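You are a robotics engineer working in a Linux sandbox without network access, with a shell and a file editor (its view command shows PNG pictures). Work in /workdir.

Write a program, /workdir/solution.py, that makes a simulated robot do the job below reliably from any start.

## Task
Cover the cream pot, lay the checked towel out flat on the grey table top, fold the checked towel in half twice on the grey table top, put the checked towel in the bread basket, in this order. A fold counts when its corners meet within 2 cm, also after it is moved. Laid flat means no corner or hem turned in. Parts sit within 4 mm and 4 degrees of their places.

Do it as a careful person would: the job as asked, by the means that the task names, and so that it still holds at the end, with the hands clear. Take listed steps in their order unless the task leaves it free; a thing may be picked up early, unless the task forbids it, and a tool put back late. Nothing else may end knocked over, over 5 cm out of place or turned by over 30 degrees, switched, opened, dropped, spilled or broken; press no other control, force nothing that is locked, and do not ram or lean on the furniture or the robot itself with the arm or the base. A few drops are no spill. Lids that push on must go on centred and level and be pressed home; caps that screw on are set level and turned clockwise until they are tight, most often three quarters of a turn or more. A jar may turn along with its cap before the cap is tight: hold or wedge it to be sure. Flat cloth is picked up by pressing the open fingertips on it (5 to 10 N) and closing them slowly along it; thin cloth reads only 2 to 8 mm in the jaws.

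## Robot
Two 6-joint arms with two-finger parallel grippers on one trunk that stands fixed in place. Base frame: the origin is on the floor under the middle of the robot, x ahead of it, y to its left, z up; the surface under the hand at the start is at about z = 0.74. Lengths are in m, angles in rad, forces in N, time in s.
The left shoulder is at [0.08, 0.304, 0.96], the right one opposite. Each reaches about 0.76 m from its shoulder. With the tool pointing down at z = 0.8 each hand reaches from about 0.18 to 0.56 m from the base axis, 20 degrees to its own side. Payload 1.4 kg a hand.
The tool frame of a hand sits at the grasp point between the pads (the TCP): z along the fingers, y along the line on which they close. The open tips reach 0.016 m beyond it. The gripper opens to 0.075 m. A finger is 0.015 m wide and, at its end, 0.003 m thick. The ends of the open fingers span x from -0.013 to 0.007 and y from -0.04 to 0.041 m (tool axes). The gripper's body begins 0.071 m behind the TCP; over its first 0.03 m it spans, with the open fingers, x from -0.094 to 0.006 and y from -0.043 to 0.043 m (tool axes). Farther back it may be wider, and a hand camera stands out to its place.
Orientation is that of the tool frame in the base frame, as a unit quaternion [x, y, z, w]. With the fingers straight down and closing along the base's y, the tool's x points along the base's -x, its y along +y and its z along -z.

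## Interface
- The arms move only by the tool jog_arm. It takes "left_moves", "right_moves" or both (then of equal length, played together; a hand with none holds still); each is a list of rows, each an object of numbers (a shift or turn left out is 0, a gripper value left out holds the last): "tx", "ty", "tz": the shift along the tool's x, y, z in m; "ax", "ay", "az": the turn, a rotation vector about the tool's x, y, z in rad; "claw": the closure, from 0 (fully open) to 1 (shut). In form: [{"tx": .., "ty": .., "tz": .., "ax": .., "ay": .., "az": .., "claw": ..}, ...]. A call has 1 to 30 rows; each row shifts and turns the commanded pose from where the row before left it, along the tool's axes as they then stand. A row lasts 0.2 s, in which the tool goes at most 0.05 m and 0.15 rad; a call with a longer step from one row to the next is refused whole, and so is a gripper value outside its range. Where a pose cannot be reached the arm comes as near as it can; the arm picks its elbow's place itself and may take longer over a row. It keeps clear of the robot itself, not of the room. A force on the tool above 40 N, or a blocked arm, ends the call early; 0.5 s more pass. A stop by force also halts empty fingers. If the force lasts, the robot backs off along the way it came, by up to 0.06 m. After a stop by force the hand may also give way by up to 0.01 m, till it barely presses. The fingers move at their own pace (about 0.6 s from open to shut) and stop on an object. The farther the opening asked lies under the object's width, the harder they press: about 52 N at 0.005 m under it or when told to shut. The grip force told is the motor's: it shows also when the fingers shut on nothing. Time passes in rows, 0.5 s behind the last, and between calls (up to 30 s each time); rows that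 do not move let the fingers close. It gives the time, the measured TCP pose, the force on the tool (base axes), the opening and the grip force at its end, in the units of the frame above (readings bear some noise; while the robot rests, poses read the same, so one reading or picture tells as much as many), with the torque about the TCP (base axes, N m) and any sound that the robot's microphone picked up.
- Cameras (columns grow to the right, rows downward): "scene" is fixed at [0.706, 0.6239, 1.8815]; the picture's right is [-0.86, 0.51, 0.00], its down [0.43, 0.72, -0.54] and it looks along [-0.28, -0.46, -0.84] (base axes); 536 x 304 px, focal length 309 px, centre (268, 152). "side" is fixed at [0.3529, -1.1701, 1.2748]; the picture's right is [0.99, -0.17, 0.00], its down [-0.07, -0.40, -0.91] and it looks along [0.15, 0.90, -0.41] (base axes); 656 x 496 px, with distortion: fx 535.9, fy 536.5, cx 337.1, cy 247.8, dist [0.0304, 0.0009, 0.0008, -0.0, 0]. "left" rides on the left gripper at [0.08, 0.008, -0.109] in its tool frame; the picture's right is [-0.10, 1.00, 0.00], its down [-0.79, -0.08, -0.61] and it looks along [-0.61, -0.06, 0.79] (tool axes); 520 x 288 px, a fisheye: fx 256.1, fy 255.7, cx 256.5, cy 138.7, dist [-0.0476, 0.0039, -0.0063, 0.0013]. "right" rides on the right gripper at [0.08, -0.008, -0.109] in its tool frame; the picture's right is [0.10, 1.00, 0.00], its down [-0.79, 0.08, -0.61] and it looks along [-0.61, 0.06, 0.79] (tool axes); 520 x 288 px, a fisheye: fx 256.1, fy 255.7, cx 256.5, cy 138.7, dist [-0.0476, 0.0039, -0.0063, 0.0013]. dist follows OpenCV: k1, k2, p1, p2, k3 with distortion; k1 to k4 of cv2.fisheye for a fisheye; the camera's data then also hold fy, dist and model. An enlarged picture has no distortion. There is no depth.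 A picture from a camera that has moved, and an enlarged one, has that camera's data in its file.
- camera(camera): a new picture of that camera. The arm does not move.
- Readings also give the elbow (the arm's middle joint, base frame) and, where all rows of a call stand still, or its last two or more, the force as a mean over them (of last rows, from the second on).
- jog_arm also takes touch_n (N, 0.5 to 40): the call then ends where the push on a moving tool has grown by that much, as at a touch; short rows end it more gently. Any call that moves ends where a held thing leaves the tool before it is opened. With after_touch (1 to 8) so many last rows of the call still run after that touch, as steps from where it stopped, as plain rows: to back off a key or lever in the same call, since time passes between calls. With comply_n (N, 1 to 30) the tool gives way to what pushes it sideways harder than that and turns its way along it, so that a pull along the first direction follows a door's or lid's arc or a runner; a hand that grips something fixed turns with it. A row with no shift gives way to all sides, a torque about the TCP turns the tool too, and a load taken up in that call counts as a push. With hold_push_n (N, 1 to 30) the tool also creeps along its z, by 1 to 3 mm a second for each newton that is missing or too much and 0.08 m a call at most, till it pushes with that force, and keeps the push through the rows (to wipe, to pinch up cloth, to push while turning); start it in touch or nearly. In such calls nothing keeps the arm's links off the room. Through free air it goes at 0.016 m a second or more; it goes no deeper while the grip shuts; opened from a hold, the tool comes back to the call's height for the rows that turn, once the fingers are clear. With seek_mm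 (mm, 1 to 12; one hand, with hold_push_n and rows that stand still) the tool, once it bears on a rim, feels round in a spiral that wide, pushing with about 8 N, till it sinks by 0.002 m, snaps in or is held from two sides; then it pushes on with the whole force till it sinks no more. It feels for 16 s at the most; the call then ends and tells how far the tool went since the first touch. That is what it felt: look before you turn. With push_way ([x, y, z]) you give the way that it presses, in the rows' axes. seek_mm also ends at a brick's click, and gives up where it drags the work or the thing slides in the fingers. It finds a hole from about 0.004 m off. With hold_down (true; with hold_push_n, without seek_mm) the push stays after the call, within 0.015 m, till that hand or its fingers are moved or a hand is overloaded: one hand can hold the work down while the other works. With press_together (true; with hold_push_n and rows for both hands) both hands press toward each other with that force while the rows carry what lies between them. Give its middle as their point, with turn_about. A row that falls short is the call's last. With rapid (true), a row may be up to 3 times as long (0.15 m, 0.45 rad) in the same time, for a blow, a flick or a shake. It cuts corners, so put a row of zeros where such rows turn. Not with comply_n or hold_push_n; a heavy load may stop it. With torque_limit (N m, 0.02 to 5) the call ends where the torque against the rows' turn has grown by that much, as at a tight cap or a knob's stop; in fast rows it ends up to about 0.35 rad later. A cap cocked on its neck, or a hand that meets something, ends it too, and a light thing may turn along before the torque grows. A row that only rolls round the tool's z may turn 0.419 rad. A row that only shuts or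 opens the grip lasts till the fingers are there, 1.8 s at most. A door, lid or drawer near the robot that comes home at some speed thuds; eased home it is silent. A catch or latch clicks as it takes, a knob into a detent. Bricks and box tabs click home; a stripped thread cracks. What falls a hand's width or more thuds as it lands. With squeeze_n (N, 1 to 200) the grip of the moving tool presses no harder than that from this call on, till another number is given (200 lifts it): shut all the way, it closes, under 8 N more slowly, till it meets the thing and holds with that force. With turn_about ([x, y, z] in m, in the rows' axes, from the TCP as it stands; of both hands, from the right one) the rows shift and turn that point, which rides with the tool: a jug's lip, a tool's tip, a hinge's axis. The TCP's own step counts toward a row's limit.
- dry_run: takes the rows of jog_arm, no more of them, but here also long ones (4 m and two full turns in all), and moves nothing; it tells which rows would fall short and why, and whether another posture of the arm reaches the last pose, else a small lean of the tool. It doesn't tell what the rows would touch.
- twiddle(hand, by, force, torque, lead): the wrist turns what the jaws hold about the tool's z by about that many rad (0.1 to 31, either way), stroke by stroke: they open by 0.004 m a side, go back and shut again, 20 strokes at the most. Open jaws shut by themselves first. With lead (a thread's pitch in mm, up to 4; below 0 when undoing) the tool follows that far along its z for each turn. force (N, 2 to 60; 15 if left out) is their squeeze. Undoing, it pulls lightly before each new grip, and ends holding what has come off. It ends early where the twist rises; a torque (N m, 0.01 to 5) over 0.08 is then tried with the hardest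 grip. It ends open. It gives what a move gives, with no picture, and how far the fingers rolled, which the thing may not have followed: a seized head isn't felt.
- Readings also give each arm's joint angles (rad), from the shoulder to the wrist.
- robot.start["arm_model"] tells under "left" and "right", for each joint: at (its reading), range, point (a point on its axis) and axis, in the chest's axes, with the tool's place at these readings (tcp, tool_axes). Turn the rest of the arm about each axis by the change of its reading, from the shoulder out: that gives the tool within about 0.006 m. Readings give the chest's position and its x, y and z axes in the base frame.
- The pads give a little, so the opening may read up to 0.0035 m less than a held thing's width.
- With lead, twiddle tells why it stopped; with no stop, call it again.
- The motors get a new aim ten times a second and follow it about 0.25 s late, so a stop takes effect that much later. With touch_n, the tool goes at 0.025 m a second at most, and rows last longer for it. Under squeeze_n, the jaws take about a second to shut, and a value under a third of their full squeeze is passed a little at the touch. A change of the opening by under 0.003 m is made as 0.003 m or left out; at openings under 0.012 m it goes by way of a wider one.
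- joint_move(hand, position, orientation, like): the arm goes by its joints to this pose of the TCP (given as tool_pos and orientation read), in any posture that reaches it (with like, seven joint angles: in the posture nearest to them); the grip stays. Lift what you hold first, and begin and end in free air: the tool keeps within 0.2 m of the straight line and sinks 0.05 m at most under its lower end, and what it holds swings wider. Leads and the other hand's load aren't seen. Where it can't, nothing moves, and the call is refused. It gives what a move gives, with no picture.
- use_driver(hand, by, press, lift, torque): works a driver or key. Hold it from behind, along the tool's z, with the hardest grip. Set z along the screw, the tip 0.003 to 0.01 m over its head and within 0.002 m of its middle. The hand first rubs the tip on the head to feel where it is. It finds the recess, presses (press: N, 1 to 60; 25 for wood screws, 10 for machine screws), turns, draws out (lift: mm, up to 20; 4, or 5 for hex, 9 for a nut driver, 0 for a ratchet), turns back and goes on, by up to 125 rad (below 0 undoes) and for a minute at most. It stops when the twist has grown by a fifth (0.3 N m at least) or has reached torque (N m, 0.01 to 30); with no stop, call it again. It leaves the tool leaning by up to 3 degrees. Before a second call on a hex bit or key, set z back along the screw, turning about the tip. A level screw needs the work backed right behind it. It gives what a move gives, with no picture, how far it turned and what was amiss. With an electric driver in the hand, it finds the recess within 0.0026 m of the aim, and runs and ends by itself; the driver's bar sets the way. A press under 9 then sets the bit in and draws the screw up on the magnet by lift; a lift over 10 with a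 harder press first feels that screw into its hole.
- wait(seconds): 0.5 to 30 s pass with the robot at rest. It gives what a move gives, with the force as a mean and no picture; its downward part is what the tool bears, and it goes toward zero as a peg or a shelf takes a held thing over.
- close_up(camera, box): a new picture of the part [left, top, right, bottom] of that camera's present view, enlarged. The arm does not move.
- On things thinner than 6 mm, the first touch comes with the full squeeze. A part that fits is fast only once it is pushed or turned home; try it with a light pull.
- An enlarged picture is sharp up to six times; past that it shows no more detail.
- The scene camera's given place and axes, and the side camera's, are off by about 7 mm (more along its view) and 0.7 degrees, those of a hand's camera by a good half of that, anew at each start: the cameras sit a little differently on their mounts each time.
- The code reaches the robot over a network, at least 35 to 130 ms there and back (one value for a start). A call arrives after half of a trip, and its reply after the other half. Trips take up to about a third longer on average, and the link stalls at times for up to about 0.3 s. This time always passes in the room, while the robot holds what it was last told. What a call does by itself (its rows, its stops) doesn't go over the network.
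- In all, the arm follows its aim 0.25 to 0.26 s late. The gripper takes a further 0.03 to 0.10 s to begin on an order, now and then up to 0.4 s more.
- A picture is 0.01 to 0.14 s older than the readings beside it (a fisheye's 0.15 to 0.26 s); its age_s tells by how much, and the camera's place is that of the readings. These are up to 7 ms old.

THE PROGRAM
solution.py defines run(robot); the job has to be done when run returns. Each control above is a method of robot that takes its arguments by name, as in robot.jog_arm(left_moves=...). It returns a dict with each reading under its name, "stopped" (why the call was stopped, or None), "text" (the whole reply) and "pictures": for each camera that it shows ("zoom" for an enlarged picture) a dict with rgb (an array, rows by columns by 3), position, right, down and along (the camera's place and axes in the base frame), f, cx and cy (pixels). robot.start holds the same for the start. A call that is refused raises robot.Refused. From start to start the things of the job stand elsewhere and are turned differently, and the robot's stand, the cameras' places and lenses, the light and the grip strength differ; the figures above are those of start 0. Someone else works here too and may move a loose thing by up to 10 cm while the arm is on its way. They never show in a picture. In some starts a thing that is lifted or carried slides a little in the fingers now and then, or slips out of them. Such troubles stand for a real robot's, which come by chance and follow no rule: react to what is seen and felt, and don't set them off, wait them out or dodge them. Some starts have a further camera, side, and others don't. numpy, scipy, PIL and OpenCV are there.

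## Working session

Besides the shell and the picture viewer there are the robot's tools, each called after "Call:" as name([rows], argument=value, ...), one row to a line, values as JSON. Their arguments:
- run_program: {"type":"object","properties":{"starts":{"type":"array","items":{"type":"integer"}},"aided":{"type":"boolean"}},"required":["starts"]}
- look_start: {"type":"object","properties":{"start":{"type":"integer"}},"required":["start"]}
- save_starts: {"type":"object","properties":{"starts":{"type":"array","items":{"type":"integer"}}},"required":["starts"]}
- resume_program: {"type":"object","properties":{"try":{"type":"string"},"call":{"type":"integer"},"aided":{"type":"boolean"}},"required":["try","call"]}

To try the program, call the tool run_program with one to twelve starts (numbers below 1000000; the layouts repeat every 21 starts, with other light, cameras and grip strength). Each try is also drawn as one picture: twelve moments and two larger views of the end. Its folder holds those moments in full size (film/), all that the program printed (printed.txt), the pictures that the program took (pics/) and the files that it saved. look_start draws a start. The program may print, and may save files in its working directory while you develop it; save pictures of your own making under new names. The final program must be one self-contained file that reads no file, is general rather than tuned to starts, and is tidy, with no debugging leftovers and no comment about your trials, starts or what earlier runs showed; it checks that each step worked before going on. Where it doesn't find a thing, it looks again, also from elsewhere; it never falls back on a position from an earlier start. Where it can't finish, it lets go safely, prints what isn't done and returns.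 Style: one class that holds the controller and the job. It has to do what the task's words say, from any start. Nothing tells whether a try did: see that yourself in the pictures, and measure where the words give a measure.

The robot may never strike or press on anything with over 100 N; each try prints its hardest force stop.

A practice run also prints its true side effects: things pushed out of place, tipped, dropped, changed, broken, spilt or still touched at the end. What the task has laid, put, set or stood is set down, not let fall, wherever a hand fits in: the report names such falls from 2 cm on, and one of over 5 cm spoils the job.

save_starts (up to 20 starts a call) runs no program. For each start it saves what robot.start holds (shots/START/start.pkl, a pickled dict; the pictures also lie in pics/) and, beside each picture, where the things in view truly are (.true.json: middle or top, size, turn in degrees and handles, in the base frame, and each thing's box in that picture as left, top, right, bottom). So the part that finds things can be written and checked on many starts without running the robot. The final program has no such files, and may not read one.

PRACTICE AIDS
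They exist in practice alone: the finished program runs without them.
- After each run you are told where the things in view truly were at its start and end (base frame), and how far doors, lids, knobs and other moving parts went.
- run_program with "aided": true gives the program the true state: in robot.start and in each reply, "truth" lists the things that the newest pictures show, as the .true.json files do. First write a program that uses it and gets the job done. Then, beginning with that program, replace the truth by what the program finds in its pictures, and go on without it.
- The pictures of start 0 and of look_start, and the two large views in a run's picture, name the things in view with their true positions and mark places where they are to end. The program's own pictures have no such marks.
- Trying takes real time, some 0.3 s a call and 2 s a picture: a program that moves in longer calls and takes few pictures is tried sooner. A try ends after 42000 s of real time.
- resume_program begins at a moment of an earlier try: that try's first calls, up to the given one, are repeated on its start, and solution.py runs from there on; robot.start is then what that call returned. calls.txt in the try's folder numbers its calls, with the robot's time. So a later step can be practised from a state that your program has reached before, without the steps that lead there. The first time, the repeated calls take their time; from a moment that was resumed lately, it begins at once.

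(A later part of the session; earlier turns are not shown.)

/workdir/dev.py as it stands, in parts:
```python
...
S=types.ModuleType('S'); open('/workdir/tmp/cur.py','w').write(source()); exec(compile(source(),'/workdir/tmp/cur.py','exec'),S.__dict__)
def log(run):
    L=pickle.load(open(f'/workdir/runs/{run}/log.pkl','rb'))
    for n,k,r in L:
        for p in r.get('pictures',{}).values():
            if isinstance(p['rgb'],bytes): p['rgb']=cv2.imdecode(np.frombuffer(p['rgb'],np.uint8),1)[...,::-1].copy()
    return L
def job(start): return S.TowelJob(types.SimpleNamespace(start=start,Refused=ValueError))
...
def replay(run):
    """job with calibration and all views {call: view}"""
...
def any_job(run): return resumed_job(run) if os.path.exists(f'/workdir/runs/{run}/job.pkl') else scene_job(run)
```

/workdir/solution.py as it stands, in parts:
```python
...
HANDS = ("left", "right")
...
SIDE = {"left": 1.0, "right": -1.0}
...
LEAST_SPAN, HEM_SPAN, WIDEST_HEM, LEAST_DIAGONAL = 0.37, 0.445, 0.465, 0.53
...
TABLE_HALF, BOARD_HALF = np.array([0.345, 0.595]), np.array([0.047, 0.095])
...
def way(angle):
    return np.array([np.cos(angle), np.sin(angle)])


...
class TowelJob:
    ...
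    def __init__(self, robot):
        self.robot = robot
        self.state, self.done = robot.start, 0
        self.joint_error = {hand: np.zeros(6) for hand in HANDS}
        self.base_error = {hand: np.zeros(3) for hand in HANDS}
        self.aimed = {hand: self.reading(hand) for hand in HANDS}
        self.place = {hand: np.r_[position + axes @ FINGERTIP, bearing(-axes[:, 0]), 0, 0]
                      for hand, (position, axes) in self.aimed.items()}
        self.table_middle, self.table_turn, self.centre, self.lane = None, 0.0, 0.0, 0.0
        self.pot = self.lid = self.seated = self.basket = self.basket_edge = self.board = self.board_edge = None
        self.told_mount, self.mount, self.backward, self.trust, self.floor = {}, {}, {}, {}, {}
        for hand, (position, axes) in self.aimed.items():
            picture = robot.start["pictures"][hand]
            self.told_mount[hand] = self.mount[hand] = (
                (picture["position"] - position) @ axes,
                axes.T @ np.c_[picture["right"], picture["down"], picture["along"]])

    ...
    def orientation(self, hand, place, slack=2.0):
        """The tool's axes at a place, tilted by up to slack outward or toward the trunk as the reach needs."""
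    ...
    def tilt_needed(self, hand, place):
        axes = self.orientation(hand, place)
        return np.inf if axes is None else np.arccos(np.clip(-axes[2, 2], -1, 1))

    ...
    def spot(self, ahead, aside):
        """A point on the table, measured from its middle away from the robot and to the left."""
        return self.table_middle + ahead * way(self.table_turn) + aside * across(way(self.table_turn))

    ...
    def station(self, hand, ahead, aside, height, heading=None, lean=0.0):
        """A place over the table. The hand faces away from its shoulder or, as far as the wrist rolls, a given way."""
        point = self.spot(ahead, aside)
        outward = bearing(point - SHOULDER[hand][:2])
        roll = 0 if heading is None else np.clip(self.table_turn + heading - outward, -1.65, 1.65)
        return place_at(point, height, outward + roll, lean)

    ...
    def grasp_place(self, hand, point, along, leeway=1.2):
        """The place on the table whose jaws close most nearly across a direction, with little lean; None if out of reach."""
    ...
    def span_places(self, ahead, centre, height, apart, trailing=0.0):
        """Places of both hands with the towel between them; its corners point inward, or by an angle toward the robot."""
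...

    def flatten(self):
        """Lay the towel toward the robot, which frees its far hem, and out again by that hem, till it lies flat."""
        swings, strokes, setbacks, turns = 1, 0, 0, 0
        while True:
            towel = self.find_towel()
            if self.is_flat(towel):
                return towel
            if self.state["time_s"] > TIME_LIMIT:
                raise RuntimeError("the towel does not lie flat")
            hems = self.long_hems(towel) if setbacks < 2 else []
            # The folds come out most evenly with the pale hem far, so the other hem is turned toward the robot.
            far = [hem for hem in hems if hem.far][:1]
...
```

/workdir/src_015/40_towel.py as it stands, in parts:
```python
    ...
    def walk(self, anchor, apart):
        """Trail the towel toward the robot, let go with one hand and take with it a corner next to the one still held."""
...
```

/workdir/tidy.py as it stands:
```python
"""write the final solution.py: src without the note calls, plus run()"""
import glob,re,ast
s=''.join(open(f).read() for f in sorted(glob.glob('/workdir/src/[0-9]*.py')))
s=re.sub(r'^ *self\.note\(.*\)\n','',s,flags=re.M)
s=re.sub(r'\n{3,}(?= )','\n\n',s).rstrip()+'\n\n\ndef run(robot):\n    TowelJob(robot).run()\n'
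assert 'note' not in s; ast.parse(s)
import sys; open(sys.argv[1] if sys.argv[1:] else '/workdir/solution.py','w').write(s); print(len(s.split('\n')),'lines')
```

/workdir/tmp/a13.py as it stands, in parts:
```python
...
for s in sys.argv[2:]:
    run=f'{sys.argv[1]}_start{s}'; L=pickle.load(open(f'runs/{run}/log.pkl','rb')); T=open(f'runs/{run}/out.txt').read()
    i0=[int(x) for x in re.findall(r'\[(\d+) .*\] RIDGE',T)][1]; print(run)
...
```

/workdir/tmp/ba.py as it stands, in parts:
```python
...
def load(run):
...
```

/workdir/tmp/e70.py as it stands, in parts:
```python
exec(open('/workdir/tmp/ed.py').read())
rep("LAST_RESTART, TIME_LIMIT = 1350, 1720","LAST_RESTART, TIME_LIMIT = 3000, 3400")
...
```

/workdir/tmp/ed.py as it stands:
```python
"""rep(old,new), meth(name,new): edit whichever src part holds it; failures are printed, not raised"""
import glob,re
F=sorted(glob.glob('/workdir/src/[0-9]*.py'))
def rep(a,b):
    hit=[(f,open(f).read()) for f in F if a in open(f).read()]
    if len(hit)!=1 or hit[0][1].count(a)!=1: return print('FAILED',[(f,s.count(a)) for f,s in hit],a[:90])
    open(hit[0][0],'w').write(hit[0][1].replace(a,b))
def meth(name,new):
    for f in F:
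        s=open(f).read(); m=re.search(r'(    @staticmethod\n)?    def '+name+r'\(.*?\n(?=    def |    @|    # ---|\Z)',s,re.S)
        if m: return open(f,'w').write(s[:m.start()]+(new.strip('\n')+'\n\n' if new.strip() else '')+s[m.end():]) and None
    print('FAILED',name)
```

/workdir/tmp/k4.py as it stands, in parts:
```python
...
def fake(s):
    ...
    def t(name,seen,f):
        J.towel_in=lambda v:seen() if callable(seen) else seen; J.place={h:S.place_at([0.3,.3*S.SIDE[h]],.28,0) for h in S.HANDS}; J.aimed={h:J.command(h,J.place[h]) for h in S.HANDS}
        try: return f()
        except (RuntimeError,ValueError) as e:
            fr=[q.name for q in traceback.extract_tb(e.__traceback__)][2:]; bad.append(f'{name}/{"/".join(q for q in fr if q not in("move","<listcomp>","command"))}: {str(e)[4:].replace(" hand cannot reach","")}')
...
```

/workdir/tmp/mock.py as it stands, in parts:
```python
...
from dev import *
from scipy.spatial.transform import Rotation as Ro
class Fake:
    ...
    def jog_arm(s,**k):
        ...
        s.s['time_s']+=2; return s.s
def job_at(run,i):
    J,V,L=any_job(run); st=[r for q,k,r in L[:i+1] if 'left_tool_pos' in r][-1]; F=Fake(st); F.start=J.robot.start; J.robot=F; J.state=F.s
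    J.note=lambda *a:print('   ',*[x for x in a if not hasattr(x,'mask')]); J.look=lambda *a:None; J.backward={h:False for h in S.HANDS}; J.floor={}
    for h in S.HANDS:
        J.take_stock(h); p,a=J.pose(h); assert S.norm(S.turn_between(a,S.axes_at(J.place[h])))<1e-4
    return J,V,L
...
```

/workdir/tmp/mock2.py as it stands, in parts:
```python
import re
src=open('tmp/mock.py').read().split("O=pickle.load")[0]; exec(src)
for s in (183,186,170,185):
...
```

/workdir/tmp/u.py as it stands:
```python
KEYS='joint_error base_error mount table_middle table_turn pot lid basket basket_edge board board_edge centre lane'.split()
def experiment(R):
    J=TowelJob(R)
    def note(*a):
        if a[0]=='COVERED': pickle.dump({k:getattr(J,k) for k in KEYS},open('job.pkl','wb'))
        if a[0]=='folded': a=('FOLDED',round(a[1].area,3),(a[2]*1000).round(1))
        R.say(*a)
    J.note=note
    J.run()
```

View /workdir/tmp/m.png

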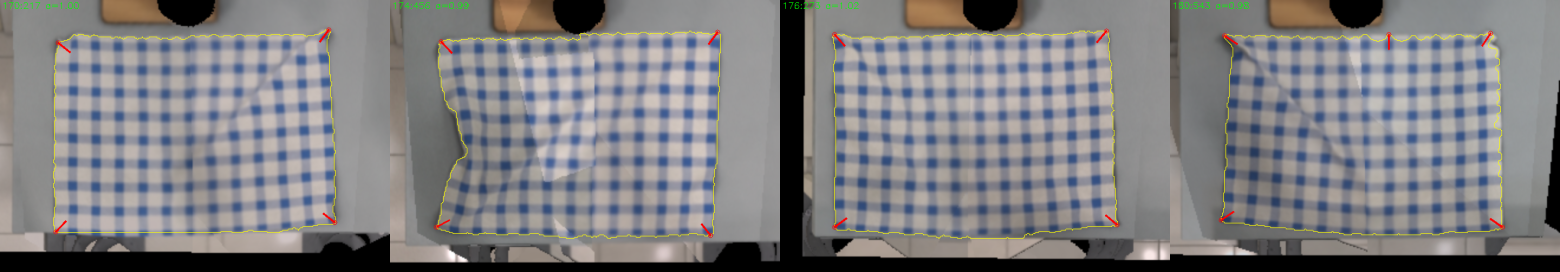

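```bash
cd /workdir && export OMP_NUM_THREADS=1 OPENBLAS_NUM_THREADS=1 && cat > tmp/replay.py <<'EOF'
"""feed a recorded try's replies to the tidy solution.py and compare its calls with the recorded ones"""
import sys,pickle,glob,os,numpy as np,cv2,importlib.util
spec=importlib.util.spec_from_file_location('sol','/workdir/solution.py'); sol=importlib.util.module_from_spec(spec); sys.dont_write_bytecode=True; spec.loader.exec_module(sol)
class Stop(BaseException): pass
def flat(x):
    if isinstance(x,dict): return [v for k in sorted(x) for v in flat(x[k])]
    if isinstance(x,(list,tuple)): return [v for y in x for v in flat(y)]
    return [] if isinstance(x,str) else [float(x)]
class Replay:
    class Refused(Exception): pass
    def __init__(s,run):
        s.d=f'/workdir/runs/{run}'; s.L=pickle.load(open(s.d+'/log.pkl','rb')); s.i=0; s.worst=0; s.jpeg=0; s.start=s.reply(0)
    def reply(s,i):
        r=dict(s.L[i][2]); P={}
        for c,p in r.get('pictures',{}).items():
            f=glob.glob(f'{s.d}/pics/{i:03d}_{c}*.png') or (glob.glob(f'{s.d}/pics/{i:03d}_*.png') if len(r['pictures'])==1 else [])
            s.jpeg+=not f
            P[c]={**p,'rgb':(cv2.imread(f[0]) if f else cv2.imdecode(np.frombuffer(p['rgb'],np.uint8),1))[...,::-1].copy()}
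        r['pictures']=P; return r
    def __getattr__(s,n):
        def f(**k):
            s.i+=1
            if s.i>=len(s.L): raise Stop('goes on past the record')
            m,q,_=s.L[s.i]; a,b=flat(k),flat(q)
            if m!=n or sorted(k)!=sorted(q) or len(a)!=len(b): raise Stop(f'differs: {n} against {m}')
            s.worst=max([s.worst]+[abs(x-y) for x,y in zip(a,b)]); return s.reply(s.i)
        return f
for run in sys.argv[1:]:
    R=Replay(run)
    try: sol.run(R)
    except Stop as e: print(e)
    print('  ^',run,'calls',R.i,'of',len(R.L)-1,'largest difference',R.worst,'jpeg',R.jpeg,flush=True); del R
EOF
(timeout 420 python3 tmp/replay.py 069_start198 069_start190 069_start200 069_start194 069_start205 > tmp/rp1.txt 2>&1 &
timeout 420 python3 tmp/replay.py 069_start202 069_start189 069_start196 069_start207 069_start199 > tmp/rp2.txt 2>&1; wait); cat tmp/rp1.txt tmp/rp2.txt
```

```text
differs: jog_arm against jog_arm
  ^ 069_start198 calls 27 of 902 largest difference 0.0012139999999999998 jpeg 9
differs: jog_arm against jog_arm
  ^ 069_start190 calls 26 of 283 largest difference 0 jpeg 9
differs: jog_arm against jog_arm
  ^ 069_start200 calls 26 of 319 largest difference 0 jpeg 9
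differs: jog_arm against jog_arm
  ^ 069_start194 calls 27 of 287 largest difference 0.021016 jpeg 9
differs: jog_arm against jog_arm
  ^ 069_start205 calls 26 of 401 largest difference 0 jpeg 9
differs: jog_arm against jog_arm
  ^ 069_start202 calls 29 of 598 largest difference 103.0 jpeg 9
differs: jog_arm against jog_arm
  ^ 069_start189 calls 27 of 779 largest difference 0.022804 jpeg 9
differs: jog_arm against jog_arm
  ^ 069_start196 calls 26 of 287 largest difference 0 jpeg 9
differs: jog_arm against jog_arm
  ^ 069_start207 calls 26 of 777 largest difference 0 jpeg 9
differs: jog_arm against jog_arm
  ^ 069_start199 calls 27 of 613 largest difference 0.023087 jpeg 9
```

```bash
cd /workdir && ls runs/069_start190/pics | grep png | tr '\n' ' '; python3 - <<'EOF'
import pickle
L=pickle.load(open('runs/069_start190/log.pkl','rb'))
print(); print([(i,list(r['pictures'])) for i,(n,k,r) in enumerate(L) if r.get('pictures')][:40], sum(len(r.get('pictures',{})) for n,k,r in L))
EOF
diff <(cat src_069/[0-9]*.py src_069/devtail.py tmp/u.py) runs/069_start190/solution.py && echo same-as-run
```

```text
000_left.png 000_right.png 000_scene.png 000_side.png 002_left.png 003_right.png 006_left.png 007_right.png 009_left.png 010_right.png 012_left.png 013_right.png 016_left.png 017_right.png 019_left.png 020_right.png 022_left.png 023_right.png 026_left.png 027_right.png 028_scene.png 032_zoom.png 035_zoom.png 037_zoom.png 043_zoom.png 053_zoom.png 057_zoom.png 070_zoom.png 073_zoom.png 075_zoom.png 079_zoom.png 080_zoom.png 083_zoom.png 084_zoom.png 088_zoom.png 099_zoom.png 108_zoom.png 120_zoom.png 123_zoom.png 139_zoom.png 142_zoom.png 158_zoom.png 159_zoom.png 161_zoom.png 162_zoom.png 164_zoom.png 174_zoom.png 191_zoom.png 192_zoom.png 194_zoom.png 195_zoom.png 197_zoom.png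 206_zoom.png 222_zoom.png 224_zoom.png 226_zoom.png 227_zoom.png 233_left.png 234_right.png 248_zoom.png 249_zoom.png 251_zoom.png 252_zoom.png 260_right.png 268_zoom.png 286_zoom.png 287_zoom.png 289_zoom.png 290_zoom.png 293_scene.png 295_right.png 297_right.png 299_right.png 314_zoom.png 318_zoom.png 320_zoom.png 322_zoom.png 
[(0, ['scene', 'right', 'left', 'side']), (2, ['left']), (3, ['right']), (5, ['left']), (6, ['right']), (8, ['left']), (9, ['right']), (11, ['left']), (12, ['right']), (14, ['left']), (15, ['right']), (17, ['left']), (18, ['right']), (20, ['left']), (21, ['right']), (23, ['left']), (24, ['right']), (25, ['scene']), (28, ['zoom']), (30, ['zoom']), (32, ['zoom']), (37, ['zoom']), (45, ['zoom']), (49, ['zoom']), (60, ['zoom']), (62, ['zoom']), (64, ['zoom']), (67, ['zoom']), (68, ['zoom']), (70, ['zoom']), (71, ['zoom']), (74, ['zoom']), (83, ['zoom']), (90, ['zoom']), (100, ['zoom']), (102, ['zoom']), (116, ['zoom']), (118, ['zoom']), (132, ['zoom']), (133, ['zoom'])] 77
same-as-run
```

```bash
cd /workdir && export OMP_NUM_THREADS=1 OPENBLAS_NUM_THREADS=1 && python3 - <<'EOF'
s=open('tmp/replay.py').read()
s=s.replace("s.jpeg=0; s.start","s.jpeg=0; s.P=sorted((f for f in glob.glob(s.d+'/pics/*.png') if '/000_' not in f),key=lambda f:int(os.path.basename(f).split('_')[0])); s.start")
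a=s.index("            f=glob.glob(f'{s.d}/pics/{i:03d}"); b=s.index("            s.jpeg+=")
s=s[:a]+"            f=[f'{s.d}/pics/000_{c}.png'] if i==0 else [s.P.pop(0)] if s.P else []\n            assert not f or f[0].endswith(c+'.png')\n"+s[b:]
open('tmp/replay.py','w').write(s)
EOF
(timeout 400 python3 tmp/replay.py 069_start198 069_start190 069_start200 069_start194 069_start205 > tmp/rp1.txt 2>&1 &
timeout 400 python3 tmp/replay.py 069_start202 069_start189 069_start196 069_start207 069_start199 > tmp/rp2.txt 2>&1; wait); cat tmp/rp1.txt tmp/rp2.txt
```

```text
differs: jog_arm against jog_arm
  ^ 069_start198 calls 659 of 902 largest difference 0 jpeg 0
The job is done.
  ^ 069_start190 calls 283 of 283 largest difference 0 jpeg 0
The job is done.
  ^ 069_start200 calls 319 of 319 largest difference 0 jpeg 0
The job is done.
  ^ 069_start194 calls 287 of 287 largest difference 0 jpeg 0
The job is done.
  ^ 069_start205 calls 401 of 401 largest difference 0 jpeg 0
differs: jog_arm against jog_arm
  ^ 069_start202 calls 506 of 598 largest difference 0 jpeg 0
The job is done.
  ^ 069_start189 calls 779 of 779 largest difference 0 jpeg 0
The job is done.
  ^ 069_start196 calls 287 of 287 largest difference 0 jpeg 0
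differs: jog_arm against jog_arm
  ^ 069_start207 calls 774 of 777 largest difference 0 jpeg 0
The job is done.
  ^ 069_start199 calls 613 of 613 largest difference 0 jpeg 0
```

```bash
cd /workdir && export OMP_NUM_THREADS=1 OPENBLAS_NUM_THREADS=1 && python3 - <<'EOF'
import ast,re
s=open('solution.py').read(); t=ast.parse(s)
names=[n.name for n in ast.walk(t) if isinstance(n,ast.FunctionDef)]+[x.id for n in t.body if isinstance(n,ast.Assign) for tg in n.targets for x in ast.walk(tg) if isinstance(x,ast.Name)]
print('unused',[n for n in names if len(re.findall(r'\b'+n+r'\b',s))<2])
for f in ast.walk(t):
    if isinstance(f,ast.FunctionDef):
        st={x.id for x in ast.walk(f) if isinstance(x,ast.Name) and isinstance(x.ctx,ast.Store)}|{a.arg for a in f.args.args}|{h.name for h in ast.walk(f) if isinstance(h,ast.ExceptHandler) and h.name}; ld={x.id for x in ast.walk(f) if isinstance(x,ast.Name) and isinstance(x.ctx,ast.Load)}
        if st-ld-{'_','self'}: print(f.name,st-ld-{'_'})
print([l.strip() for l in s.split('\n') if l.strip().startswith('#') and '---' not in l])
print('open(' in s, 'truth' in s, max(map(len,s.split('\n'))))
EOF
grep -h "COVERED\|ROUND\|TROUBLE\|done\|table\|board" runs/067_start150/out.txt | cut -c1-160
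cat > tmp/k14.py <<'EOF'
import sys; sys.path.insert(0,'.'); sys.path.insert(0,'tmp')
from k4 import *
def show(J,tag):
    J.backward={h:0 for h in S.HANDS}; c=min(J.centre,S.TABLE_HALF[1]-.035-S.HEM_SPAN/2); out=[]
    for ahead,z in ((J.board_edge-.036,.03),(J.board_edge-.013,.335),(-.25,.03)):
        for h,p in J.span_places(ahead,c,z,S.HEM_SPAN-.01).items(): out.append('%.2f'%J.tilt_needed(h,p))
    corners=[(h,J.spot(x,J.centre+y*S.SIDE[h])) for h in S.HANDS for x,y in ((-.03,.21),(-.17,.22))]
    print(tag,round(J.table_turn,2),out,[J.grasp_place(h,p,S.way(J.table_turn)) is not None for h,p in corners],[p.round(2).tolist() for h,p in corners][::2])
for s in range(21): show(fake(s),s)
show(any_job('067_start150')[0],'150')
EOF
timeout 200 python3 tmp/k14.py
```

```text
unused ['__init__', 'tilt_needed']
cover_pot {'setback'}
flatten {'setback'}
work {'setback'}
['# The robot.', '# The things.', '# The pot and its lid: rings of (radius, height) from where the two meet. A pose is x, y, z and two tilts.', '# The map of the table: a grid of points in the base frame.', '# What stands high enlarges a thing in some views, so a vote against counts more.', '# The towel may hide the lid from here; then it is enough that the knob shows, or that two inspections agree.', '# A lid that catches on the rim has to go toward its low side.', '# The soft arm slides outward as it presses, so it aims a little toward its shoulder.', '# The wrists reach high up only with the fingers leaning forward.', '# Lifting the lower half would twist the towel, so the hands swap their parts.', '# One of the holds is not on a lone corner. The likelier one stays, but not for ever.', '# The pressing arm lags or runs ahead, so the second part of a stroke makes up for the first.', '# Should all of the towel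 follow the finger, it must not slide off the table.', '# The folds come out most evenly with the pale hem far, so the other hem is turned toward the robot.', '# A towel laid toward the robot has its near hem folded back, and would follow a stroke as a whole.', '# Hems on a towel that shows only half its size may be those of two layers.', '# Near the trunk the hand turns, since tilting would keep its finger off the table.', '# Very far from the shoulder and very near the trunk the hand has to tilt, which would twist the packet.']
False False 163
[25 20s 109r] table [0.567 0.394 0.771] 0.14
[25 20s 128r] board [0.355 0.679 0.774] -0.0005452815027629914 True
[44 64s 223r] TROUBLE lid a move fell short (stopped in row 6 (left hand): the held thing left the tool; the commanded pose is now the measured one)
[85 112s 370r] COVERED
[92 121s 401r] ROUND 0.31 [] [np.float64(0.12), np.float64(-0.75), np.float64(0.1), np.float64(-0.52), np.float64(0.07), np.float64(-0.38)]
[124 192s 1014r] TROUBLE the towel lies out of reach
[141 224s 1173r] ROUND 0.29 [] [np.float64(-1.02), np.float64(0.38), np.float64(-1.73), np.float64(-0.25), np.float64(-1.1), np.float64(-1.85), np.float64(0.39)
[165 277s 1472r] TROUBLE the right hand cannot reach [0.69 0.1  1.12]
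0 0.0 ['0.00', '0.18', '0.45', '0.82', '0.07', '0.20'] [True, True, True, True] [[0.45, 0.48], [0.45, 0.05]]
1 0.0 ['0.00', '0.07', '0.55', '0.66', '0.00', '0.00'] [True, True, True, True] [[0.55, 0.28], [0.55, -0.15]]
2 0.0 ['0.13', '0.32', '0.70', '0.88', '0.00', '0.00'] [True, True, True, True] [[0.6, 0.32], [0.6, -0.1]]
3 0.79 ['0.55', 'inf', '0.47', 'inf', 'inf', '0.58'] [True, False, False, False] [[0.2, 0.73], [0.5, 0.43]]
4 0.0 ['0.00', '0.00', '0.49', '0.45', '0.00', '0.00'] [True, True, True, True] [[0.5, 0.18], [0.5, -0.24]]
5 0.0 ['0.00', '0.07', '0.55', '0.66', '0.00', '0.00'] [True, True, True, True] [[0.55, 0.28], [0.55, -0.15]]
6 0.0 ['0.00', '0.25', '0.54', '0.82', '0.00', '0.00'] [True, True, True, True] [[0.55, 0.38], [0.55, -0.05]]
7 0.0 ['0.00', '0.07', '0.55', '0.66', '0.00', '0.00'] [True, True, True, True] [[0.55, 0.28], [0.55, -0.15]]
8 0.0 ['0.00', '0.00', '0.49', '0.45', '0.00', '0.00'] [True, True, True, True] [[0.5, 0.18], [0.5, -0.24]]
9 0.0 ['0.00', '0.25', '0.54', '0.82', '0.00', '0.00'] [True, True, True, True] [[0.55, 0.38], [0.55, -0.05]]
10 0.0 ['0.00', '0.25', '0.54', '0.82', '0.00', '0.00'] [True, True, True, True] [[0.55, 0.38], [0.55, -0.05]]
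11 0.0 ['0.00', '0.07', '0.55', '0.66', '0.00', '0.00'] [True, True, True, True] [[0.55, 0.28], [0.55, -0.15]]
12 0.0 ['0.00', '0.20', '0.45', '0.81', '0.00', '0.00'] [True, True, True, True] [[0.5, 0.42], [0.5, 0.0]]
13 0.0 ['0.00', '0.00', '0.45', '0.61', '0.00', '0.00'] [True, True, True, True] [[0.5, 0.32], [0.5, -0.1]]
14 0.0 ['0.05', '0.48', '0.64', '1.02', '0.00', '0.00'] [True, True, True, True] [[0.55, 0.48], [0.55, 0.05]]
15 0.0 ['0.00', '0.00', '0.45', '0.60', '0.15', '0.20'] [True, True, True, True] [[0.45, 0.38], [0.45, -0.05]]
16 0.0 ['0.05', '0.48', '0.64', '1.02', '0.00', '0.00'] [True, True, True, True] [[0.55, 0.48], [0.55, 0.05]]
17 0.0 ['0.00', '0.07', '0.55', '0.66', '0.00', '0.00'] [True, True, True, True] [[0.55, 0.28], [0.55, -0.15]]
18 0.0 ['0.00', '0.00', '0.45', '0.60', '0.15', '0.20'] [True, True, True, True] [[0.45, 0.38], [0.45, -0.05]]
19 0.0 ['0.00', '0.00', '0.45', '0.61', '0.00', '0.00'] [True, True, True, True] [[0.5, 0.32], [0.5, -0.1]]
20 0.0 ['0.00', '0.25', '0.54', '0.82', '0.00', '0.00'] [True, True, True, True] [[0.55, 0.38], [0.55, -0.05]]
150 0.77 ['0.53', 'inf', '0.47', 'inf', 'inf', '0.55'] [True, False, False, False] [[0.2, 0.73], [0.49, 0.43]]
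```

```bash
cd /workdir && export OMP_NUM_THREADS=1 OPENBLAS_NUM_THREADS=1 && cat > tmp/e71.py <<'EOF'
exec(open('/workdir/tmp/ed.py').read())
meth('tilt_needed','')
rep('''    def flatten(self):
''','''    def check_room(self):
        """Make sure that both hands reach the far side of the place where the towel is to lie."""
        for hand in HANDS:
            place = self.station(hand, self.board_edge - 0.036, self.centre + HEM_SPAN / 2 * SIDE[hand], 0.03)
            if self.orientation(hand, place) is None:
                raise RuntimeError("the free part of the table is out of reach")

    def flatten(self):
''')
rep('''        swings, strokes, setbacks, turns = 1, 0, 0, 0
''','''        self.check_room()
        swings, strokes, setbacks, turns = 1, 0, 0, 0
''')
s=open('/workdir/tidy.py').read()
s=s.replace("s=re.sub(r'^ *self","s=re.sub(r' as setback:\\n(?= *self\\.note)',':\\n',s)\ns=re.sub(r'^ *self",1); open('/workdir/tidy.py','w').write(s)
EOF
python3 tmp/e71.py && python3 tidy.py && grep -n "setback:" solution.py; cat > tmp/k15.py <<'EOF'
import sys,glob; sys.path.insert(0,'.'); sys.path.insert(0,'tmp')
from k4 import *
def ok(J):
    try: J.check_room(); return True
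    except RuntimeError: return False
print('layouts refused',[s for s in range(21) if not ok(fake(s))])
bad=[]; F=sorted(glob.glob('runs/06[1789]*/job.pkl'))
for f in F:
    J=job(L[0][2]); J.__dict__.update(pickle.load(open(f,'rb')))
    if not ok(J): bad.append(f)
print(len(F),'surveys, refused',bad)
EOF
timeout 100 python3 tmp/k15.py
cat > tmp/replay2.py <<'EOF'
"""after the replay leaves the record, go on a few calls with a kinematic stand-in"""
import sys,traceback; runs=sys.argv[1:]; sys.argv=sys.argv[:1]
exec(open('tmp/replay.py').read()); src=open('tmp/mock.py').read(); exec(src[src.index('from scipy'):src.index('def job_at')]); S=sol
class Both(Replay):
    fake=None
    def __getattr__(s,n):
        g=Replay.__getattr__(s,n)
        def f(**k):
            if s.fake is None:
                try: return g(**k)
                except Stop: s.fake=Fake([r for _,_,r in s.L[:s.i] if 'left_tool_pos' in r][-1]); print('  leaves the record at',s.i,'largest difference',s.worst)
            where='/'.join(q.name for q in traceback.extract_stack()[3:-1]); print('   ',n,where)
            if n!='jog_arm': raise Stop('wants a picture')
            return s.fake.jog_arm(**k)
        return f
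for run in runs:
    R=Both(run); print(run)
    try: sol.run(R)
    except Stop as e: print(e)
    print('  calls',R.i,'of',len(R.L)-1,R.worst,flush=True)
EOF
(timeout 200 python3 tmp/replay2.py 069_start198 069_start190 > tmp/rp1.txt 2>&1 & timeout 200 python3 tmp/replay2.py 069_start202 069_start205 > tmp/rp2.txt 2>&1; wait); cat tmp/rp1.txt tmp/rp2.txt
```

```text
1649 lines
1070:        """After a setback: set down on the table what the hands hold, and take them clear."""
1642:        except (*SETBACKS, self.robot.Refused) as setback:
layouts refused [3]
47 surveys, refused ['runs/067_start150/job.pkl']
069_start198
  leaves the record at 659 largest difference 0
    jog_arm work/cover_pot/park/move/follow
The job is done.
  calls 659 of 902 0
069_start190
The job is done.
  calls 283 of 283 0
069_start202
  leaves the record at 506 largest difference 0
    jog_arm work/flatten/take_hem/take_corner/move/follow
    close_up work/flatten/take_hem/take_corner/look
wants a picture
  calls 506 of 598 0
069_start205
The job is done.
  calls 401 of 401 0
```

```bash
cd /workdir && cp solution.py final_backup.py && python3 -m py_compile solution.py && grep -c "self.note\|Logged\|pickle" solution.py; tail -45 solution.py
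```

```text
0

    def come_to_rest(self):
        """Lower whatever a hand still holds, let it go and take both hands clear."""
        for hand in HANDS:
            self.take_stock(hand)
            with contextlib.suppress(*SETBACKS):
                if self.holds(hand):
                    self.move({hand: [place_at(self.place[hand], 0.03, *self.place[hand][3:])]}, pace=0.02, touch_n=12)
            with contextlib.suppress(*SETBACKS):
                self.give_up_hold(hand)

    def work(self):
        """Take the steps in their order, and start over where one goes wrong."""
        self.survey()
        while True:
            self.done = 0
            self.cover_pot()
            self.done = 1
            towel = self.flatten()
            self.done = 2
            try:
                towel = self.fold_across(self.fold_lengthwise(towel))
                self.done = 3
                self.put_in_basket(towel)
                self.check_basket()
                self.done = 0
                if self.cover_pot():
                    raise RuntimeError("the lid had come off, so the steps are out of order")
                return
            except SETBACKS:
                self.recover()
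                if self.state["time_s"] > LAST_RESTART:
                    raise

    def run(self):
        try:
            self.work()
            print("The job is done.")
        except (*SETBACKS, self.robot.Refused) as setback:
            self.come_to_rest()
            print(f"Not done: {', '.join(STEPS[self.done:])} ({setback}).")


def run(robot):
    TowelJob(robot).run()
```

Call:
run_program(starts=[192])

```text
start 192: the program ran to its end; ended at 127 s after 103 calls; force stops 0; side effects: none; picture: runs/070_start192/film.png
truly, at the start (base frame, m): sour cream lid middle [0.275, 0.726, 0.767], turned -116.0 degrees; checked towel middle [0.174, 0.596, 0.764], its own corners [[0.129, 0.502, 0.743], [0.062, 0.618, 0.746], [0.136, 0.608, 0.777], [0.238, 0.518, 0.762]], 21% lying open; grey table top top [0.573, 0.396, 0.74], turned -45.0 degrees; basket top [0.716, 0.027, 0.745], turned -53.0 degrees; serving board middle [0.357, 0.682, 0.744], turned -45.0 degrees; sour cream pot middle [0.392, 0.647, 0.775], turned -45.0 degrees
truly, at the end (base frame, m): sour cream lid middle [0.393, 0.646, 0.814], turned -134.0 degrees; checked towel middle [0.174, 0.597, 0.763], its own corners [[0.129, 0.502, 0.743], [0.062, 0.618, 0.746], [0.135, 0.608, 0.777], [0.238, 0.518, 0.762]], 21% lying open; grey table top top [0.573, 0.396, 0.74], turned -45.0 degrees; basket top [0.716, 0.027, 0.745], turned -53.0 degrees; sour cream pot middle [0.392, 0.645, 0.775], turned -45.0 degrees; serving board middle [0.357, 0.682, 0.744], turned -45.0 degrees
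Not done: lay the towel flat, fold it twice, put it in the basket (the free part of the table is out of reach).
```

```bash
cd /workdir && cmp solution.py runs/070_start192/solution.py && echo "delivered file is the one just run"; cat runs/070_start192/printed.txt
```

```text
delivered file is the one just run
Not done: lay the towel flat, fold it twice, put it in the basket (the free part of the table is out of reach).
```

View /workdir/runs/070_start192/film.png

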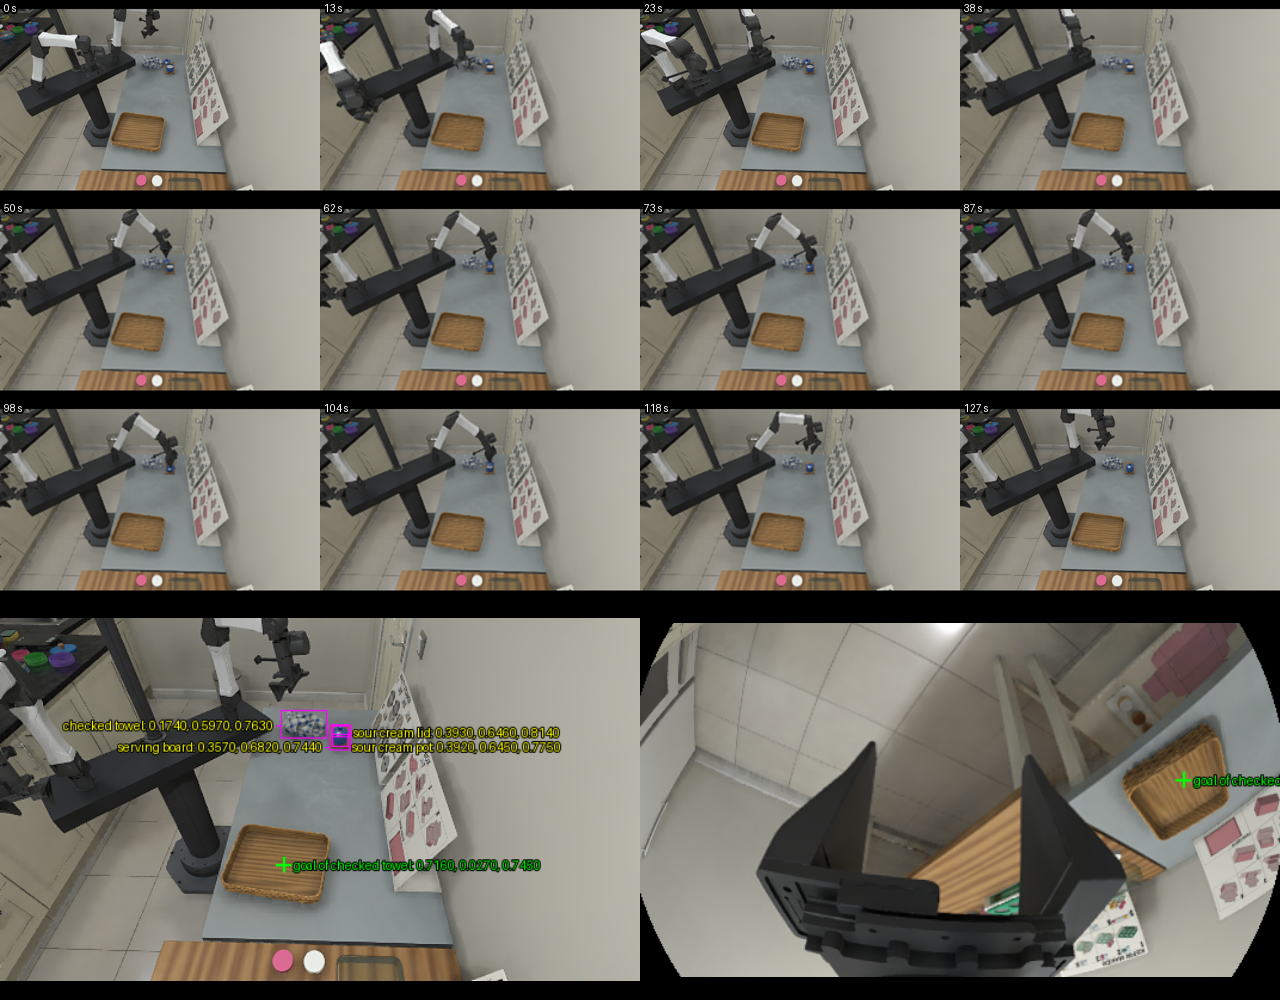

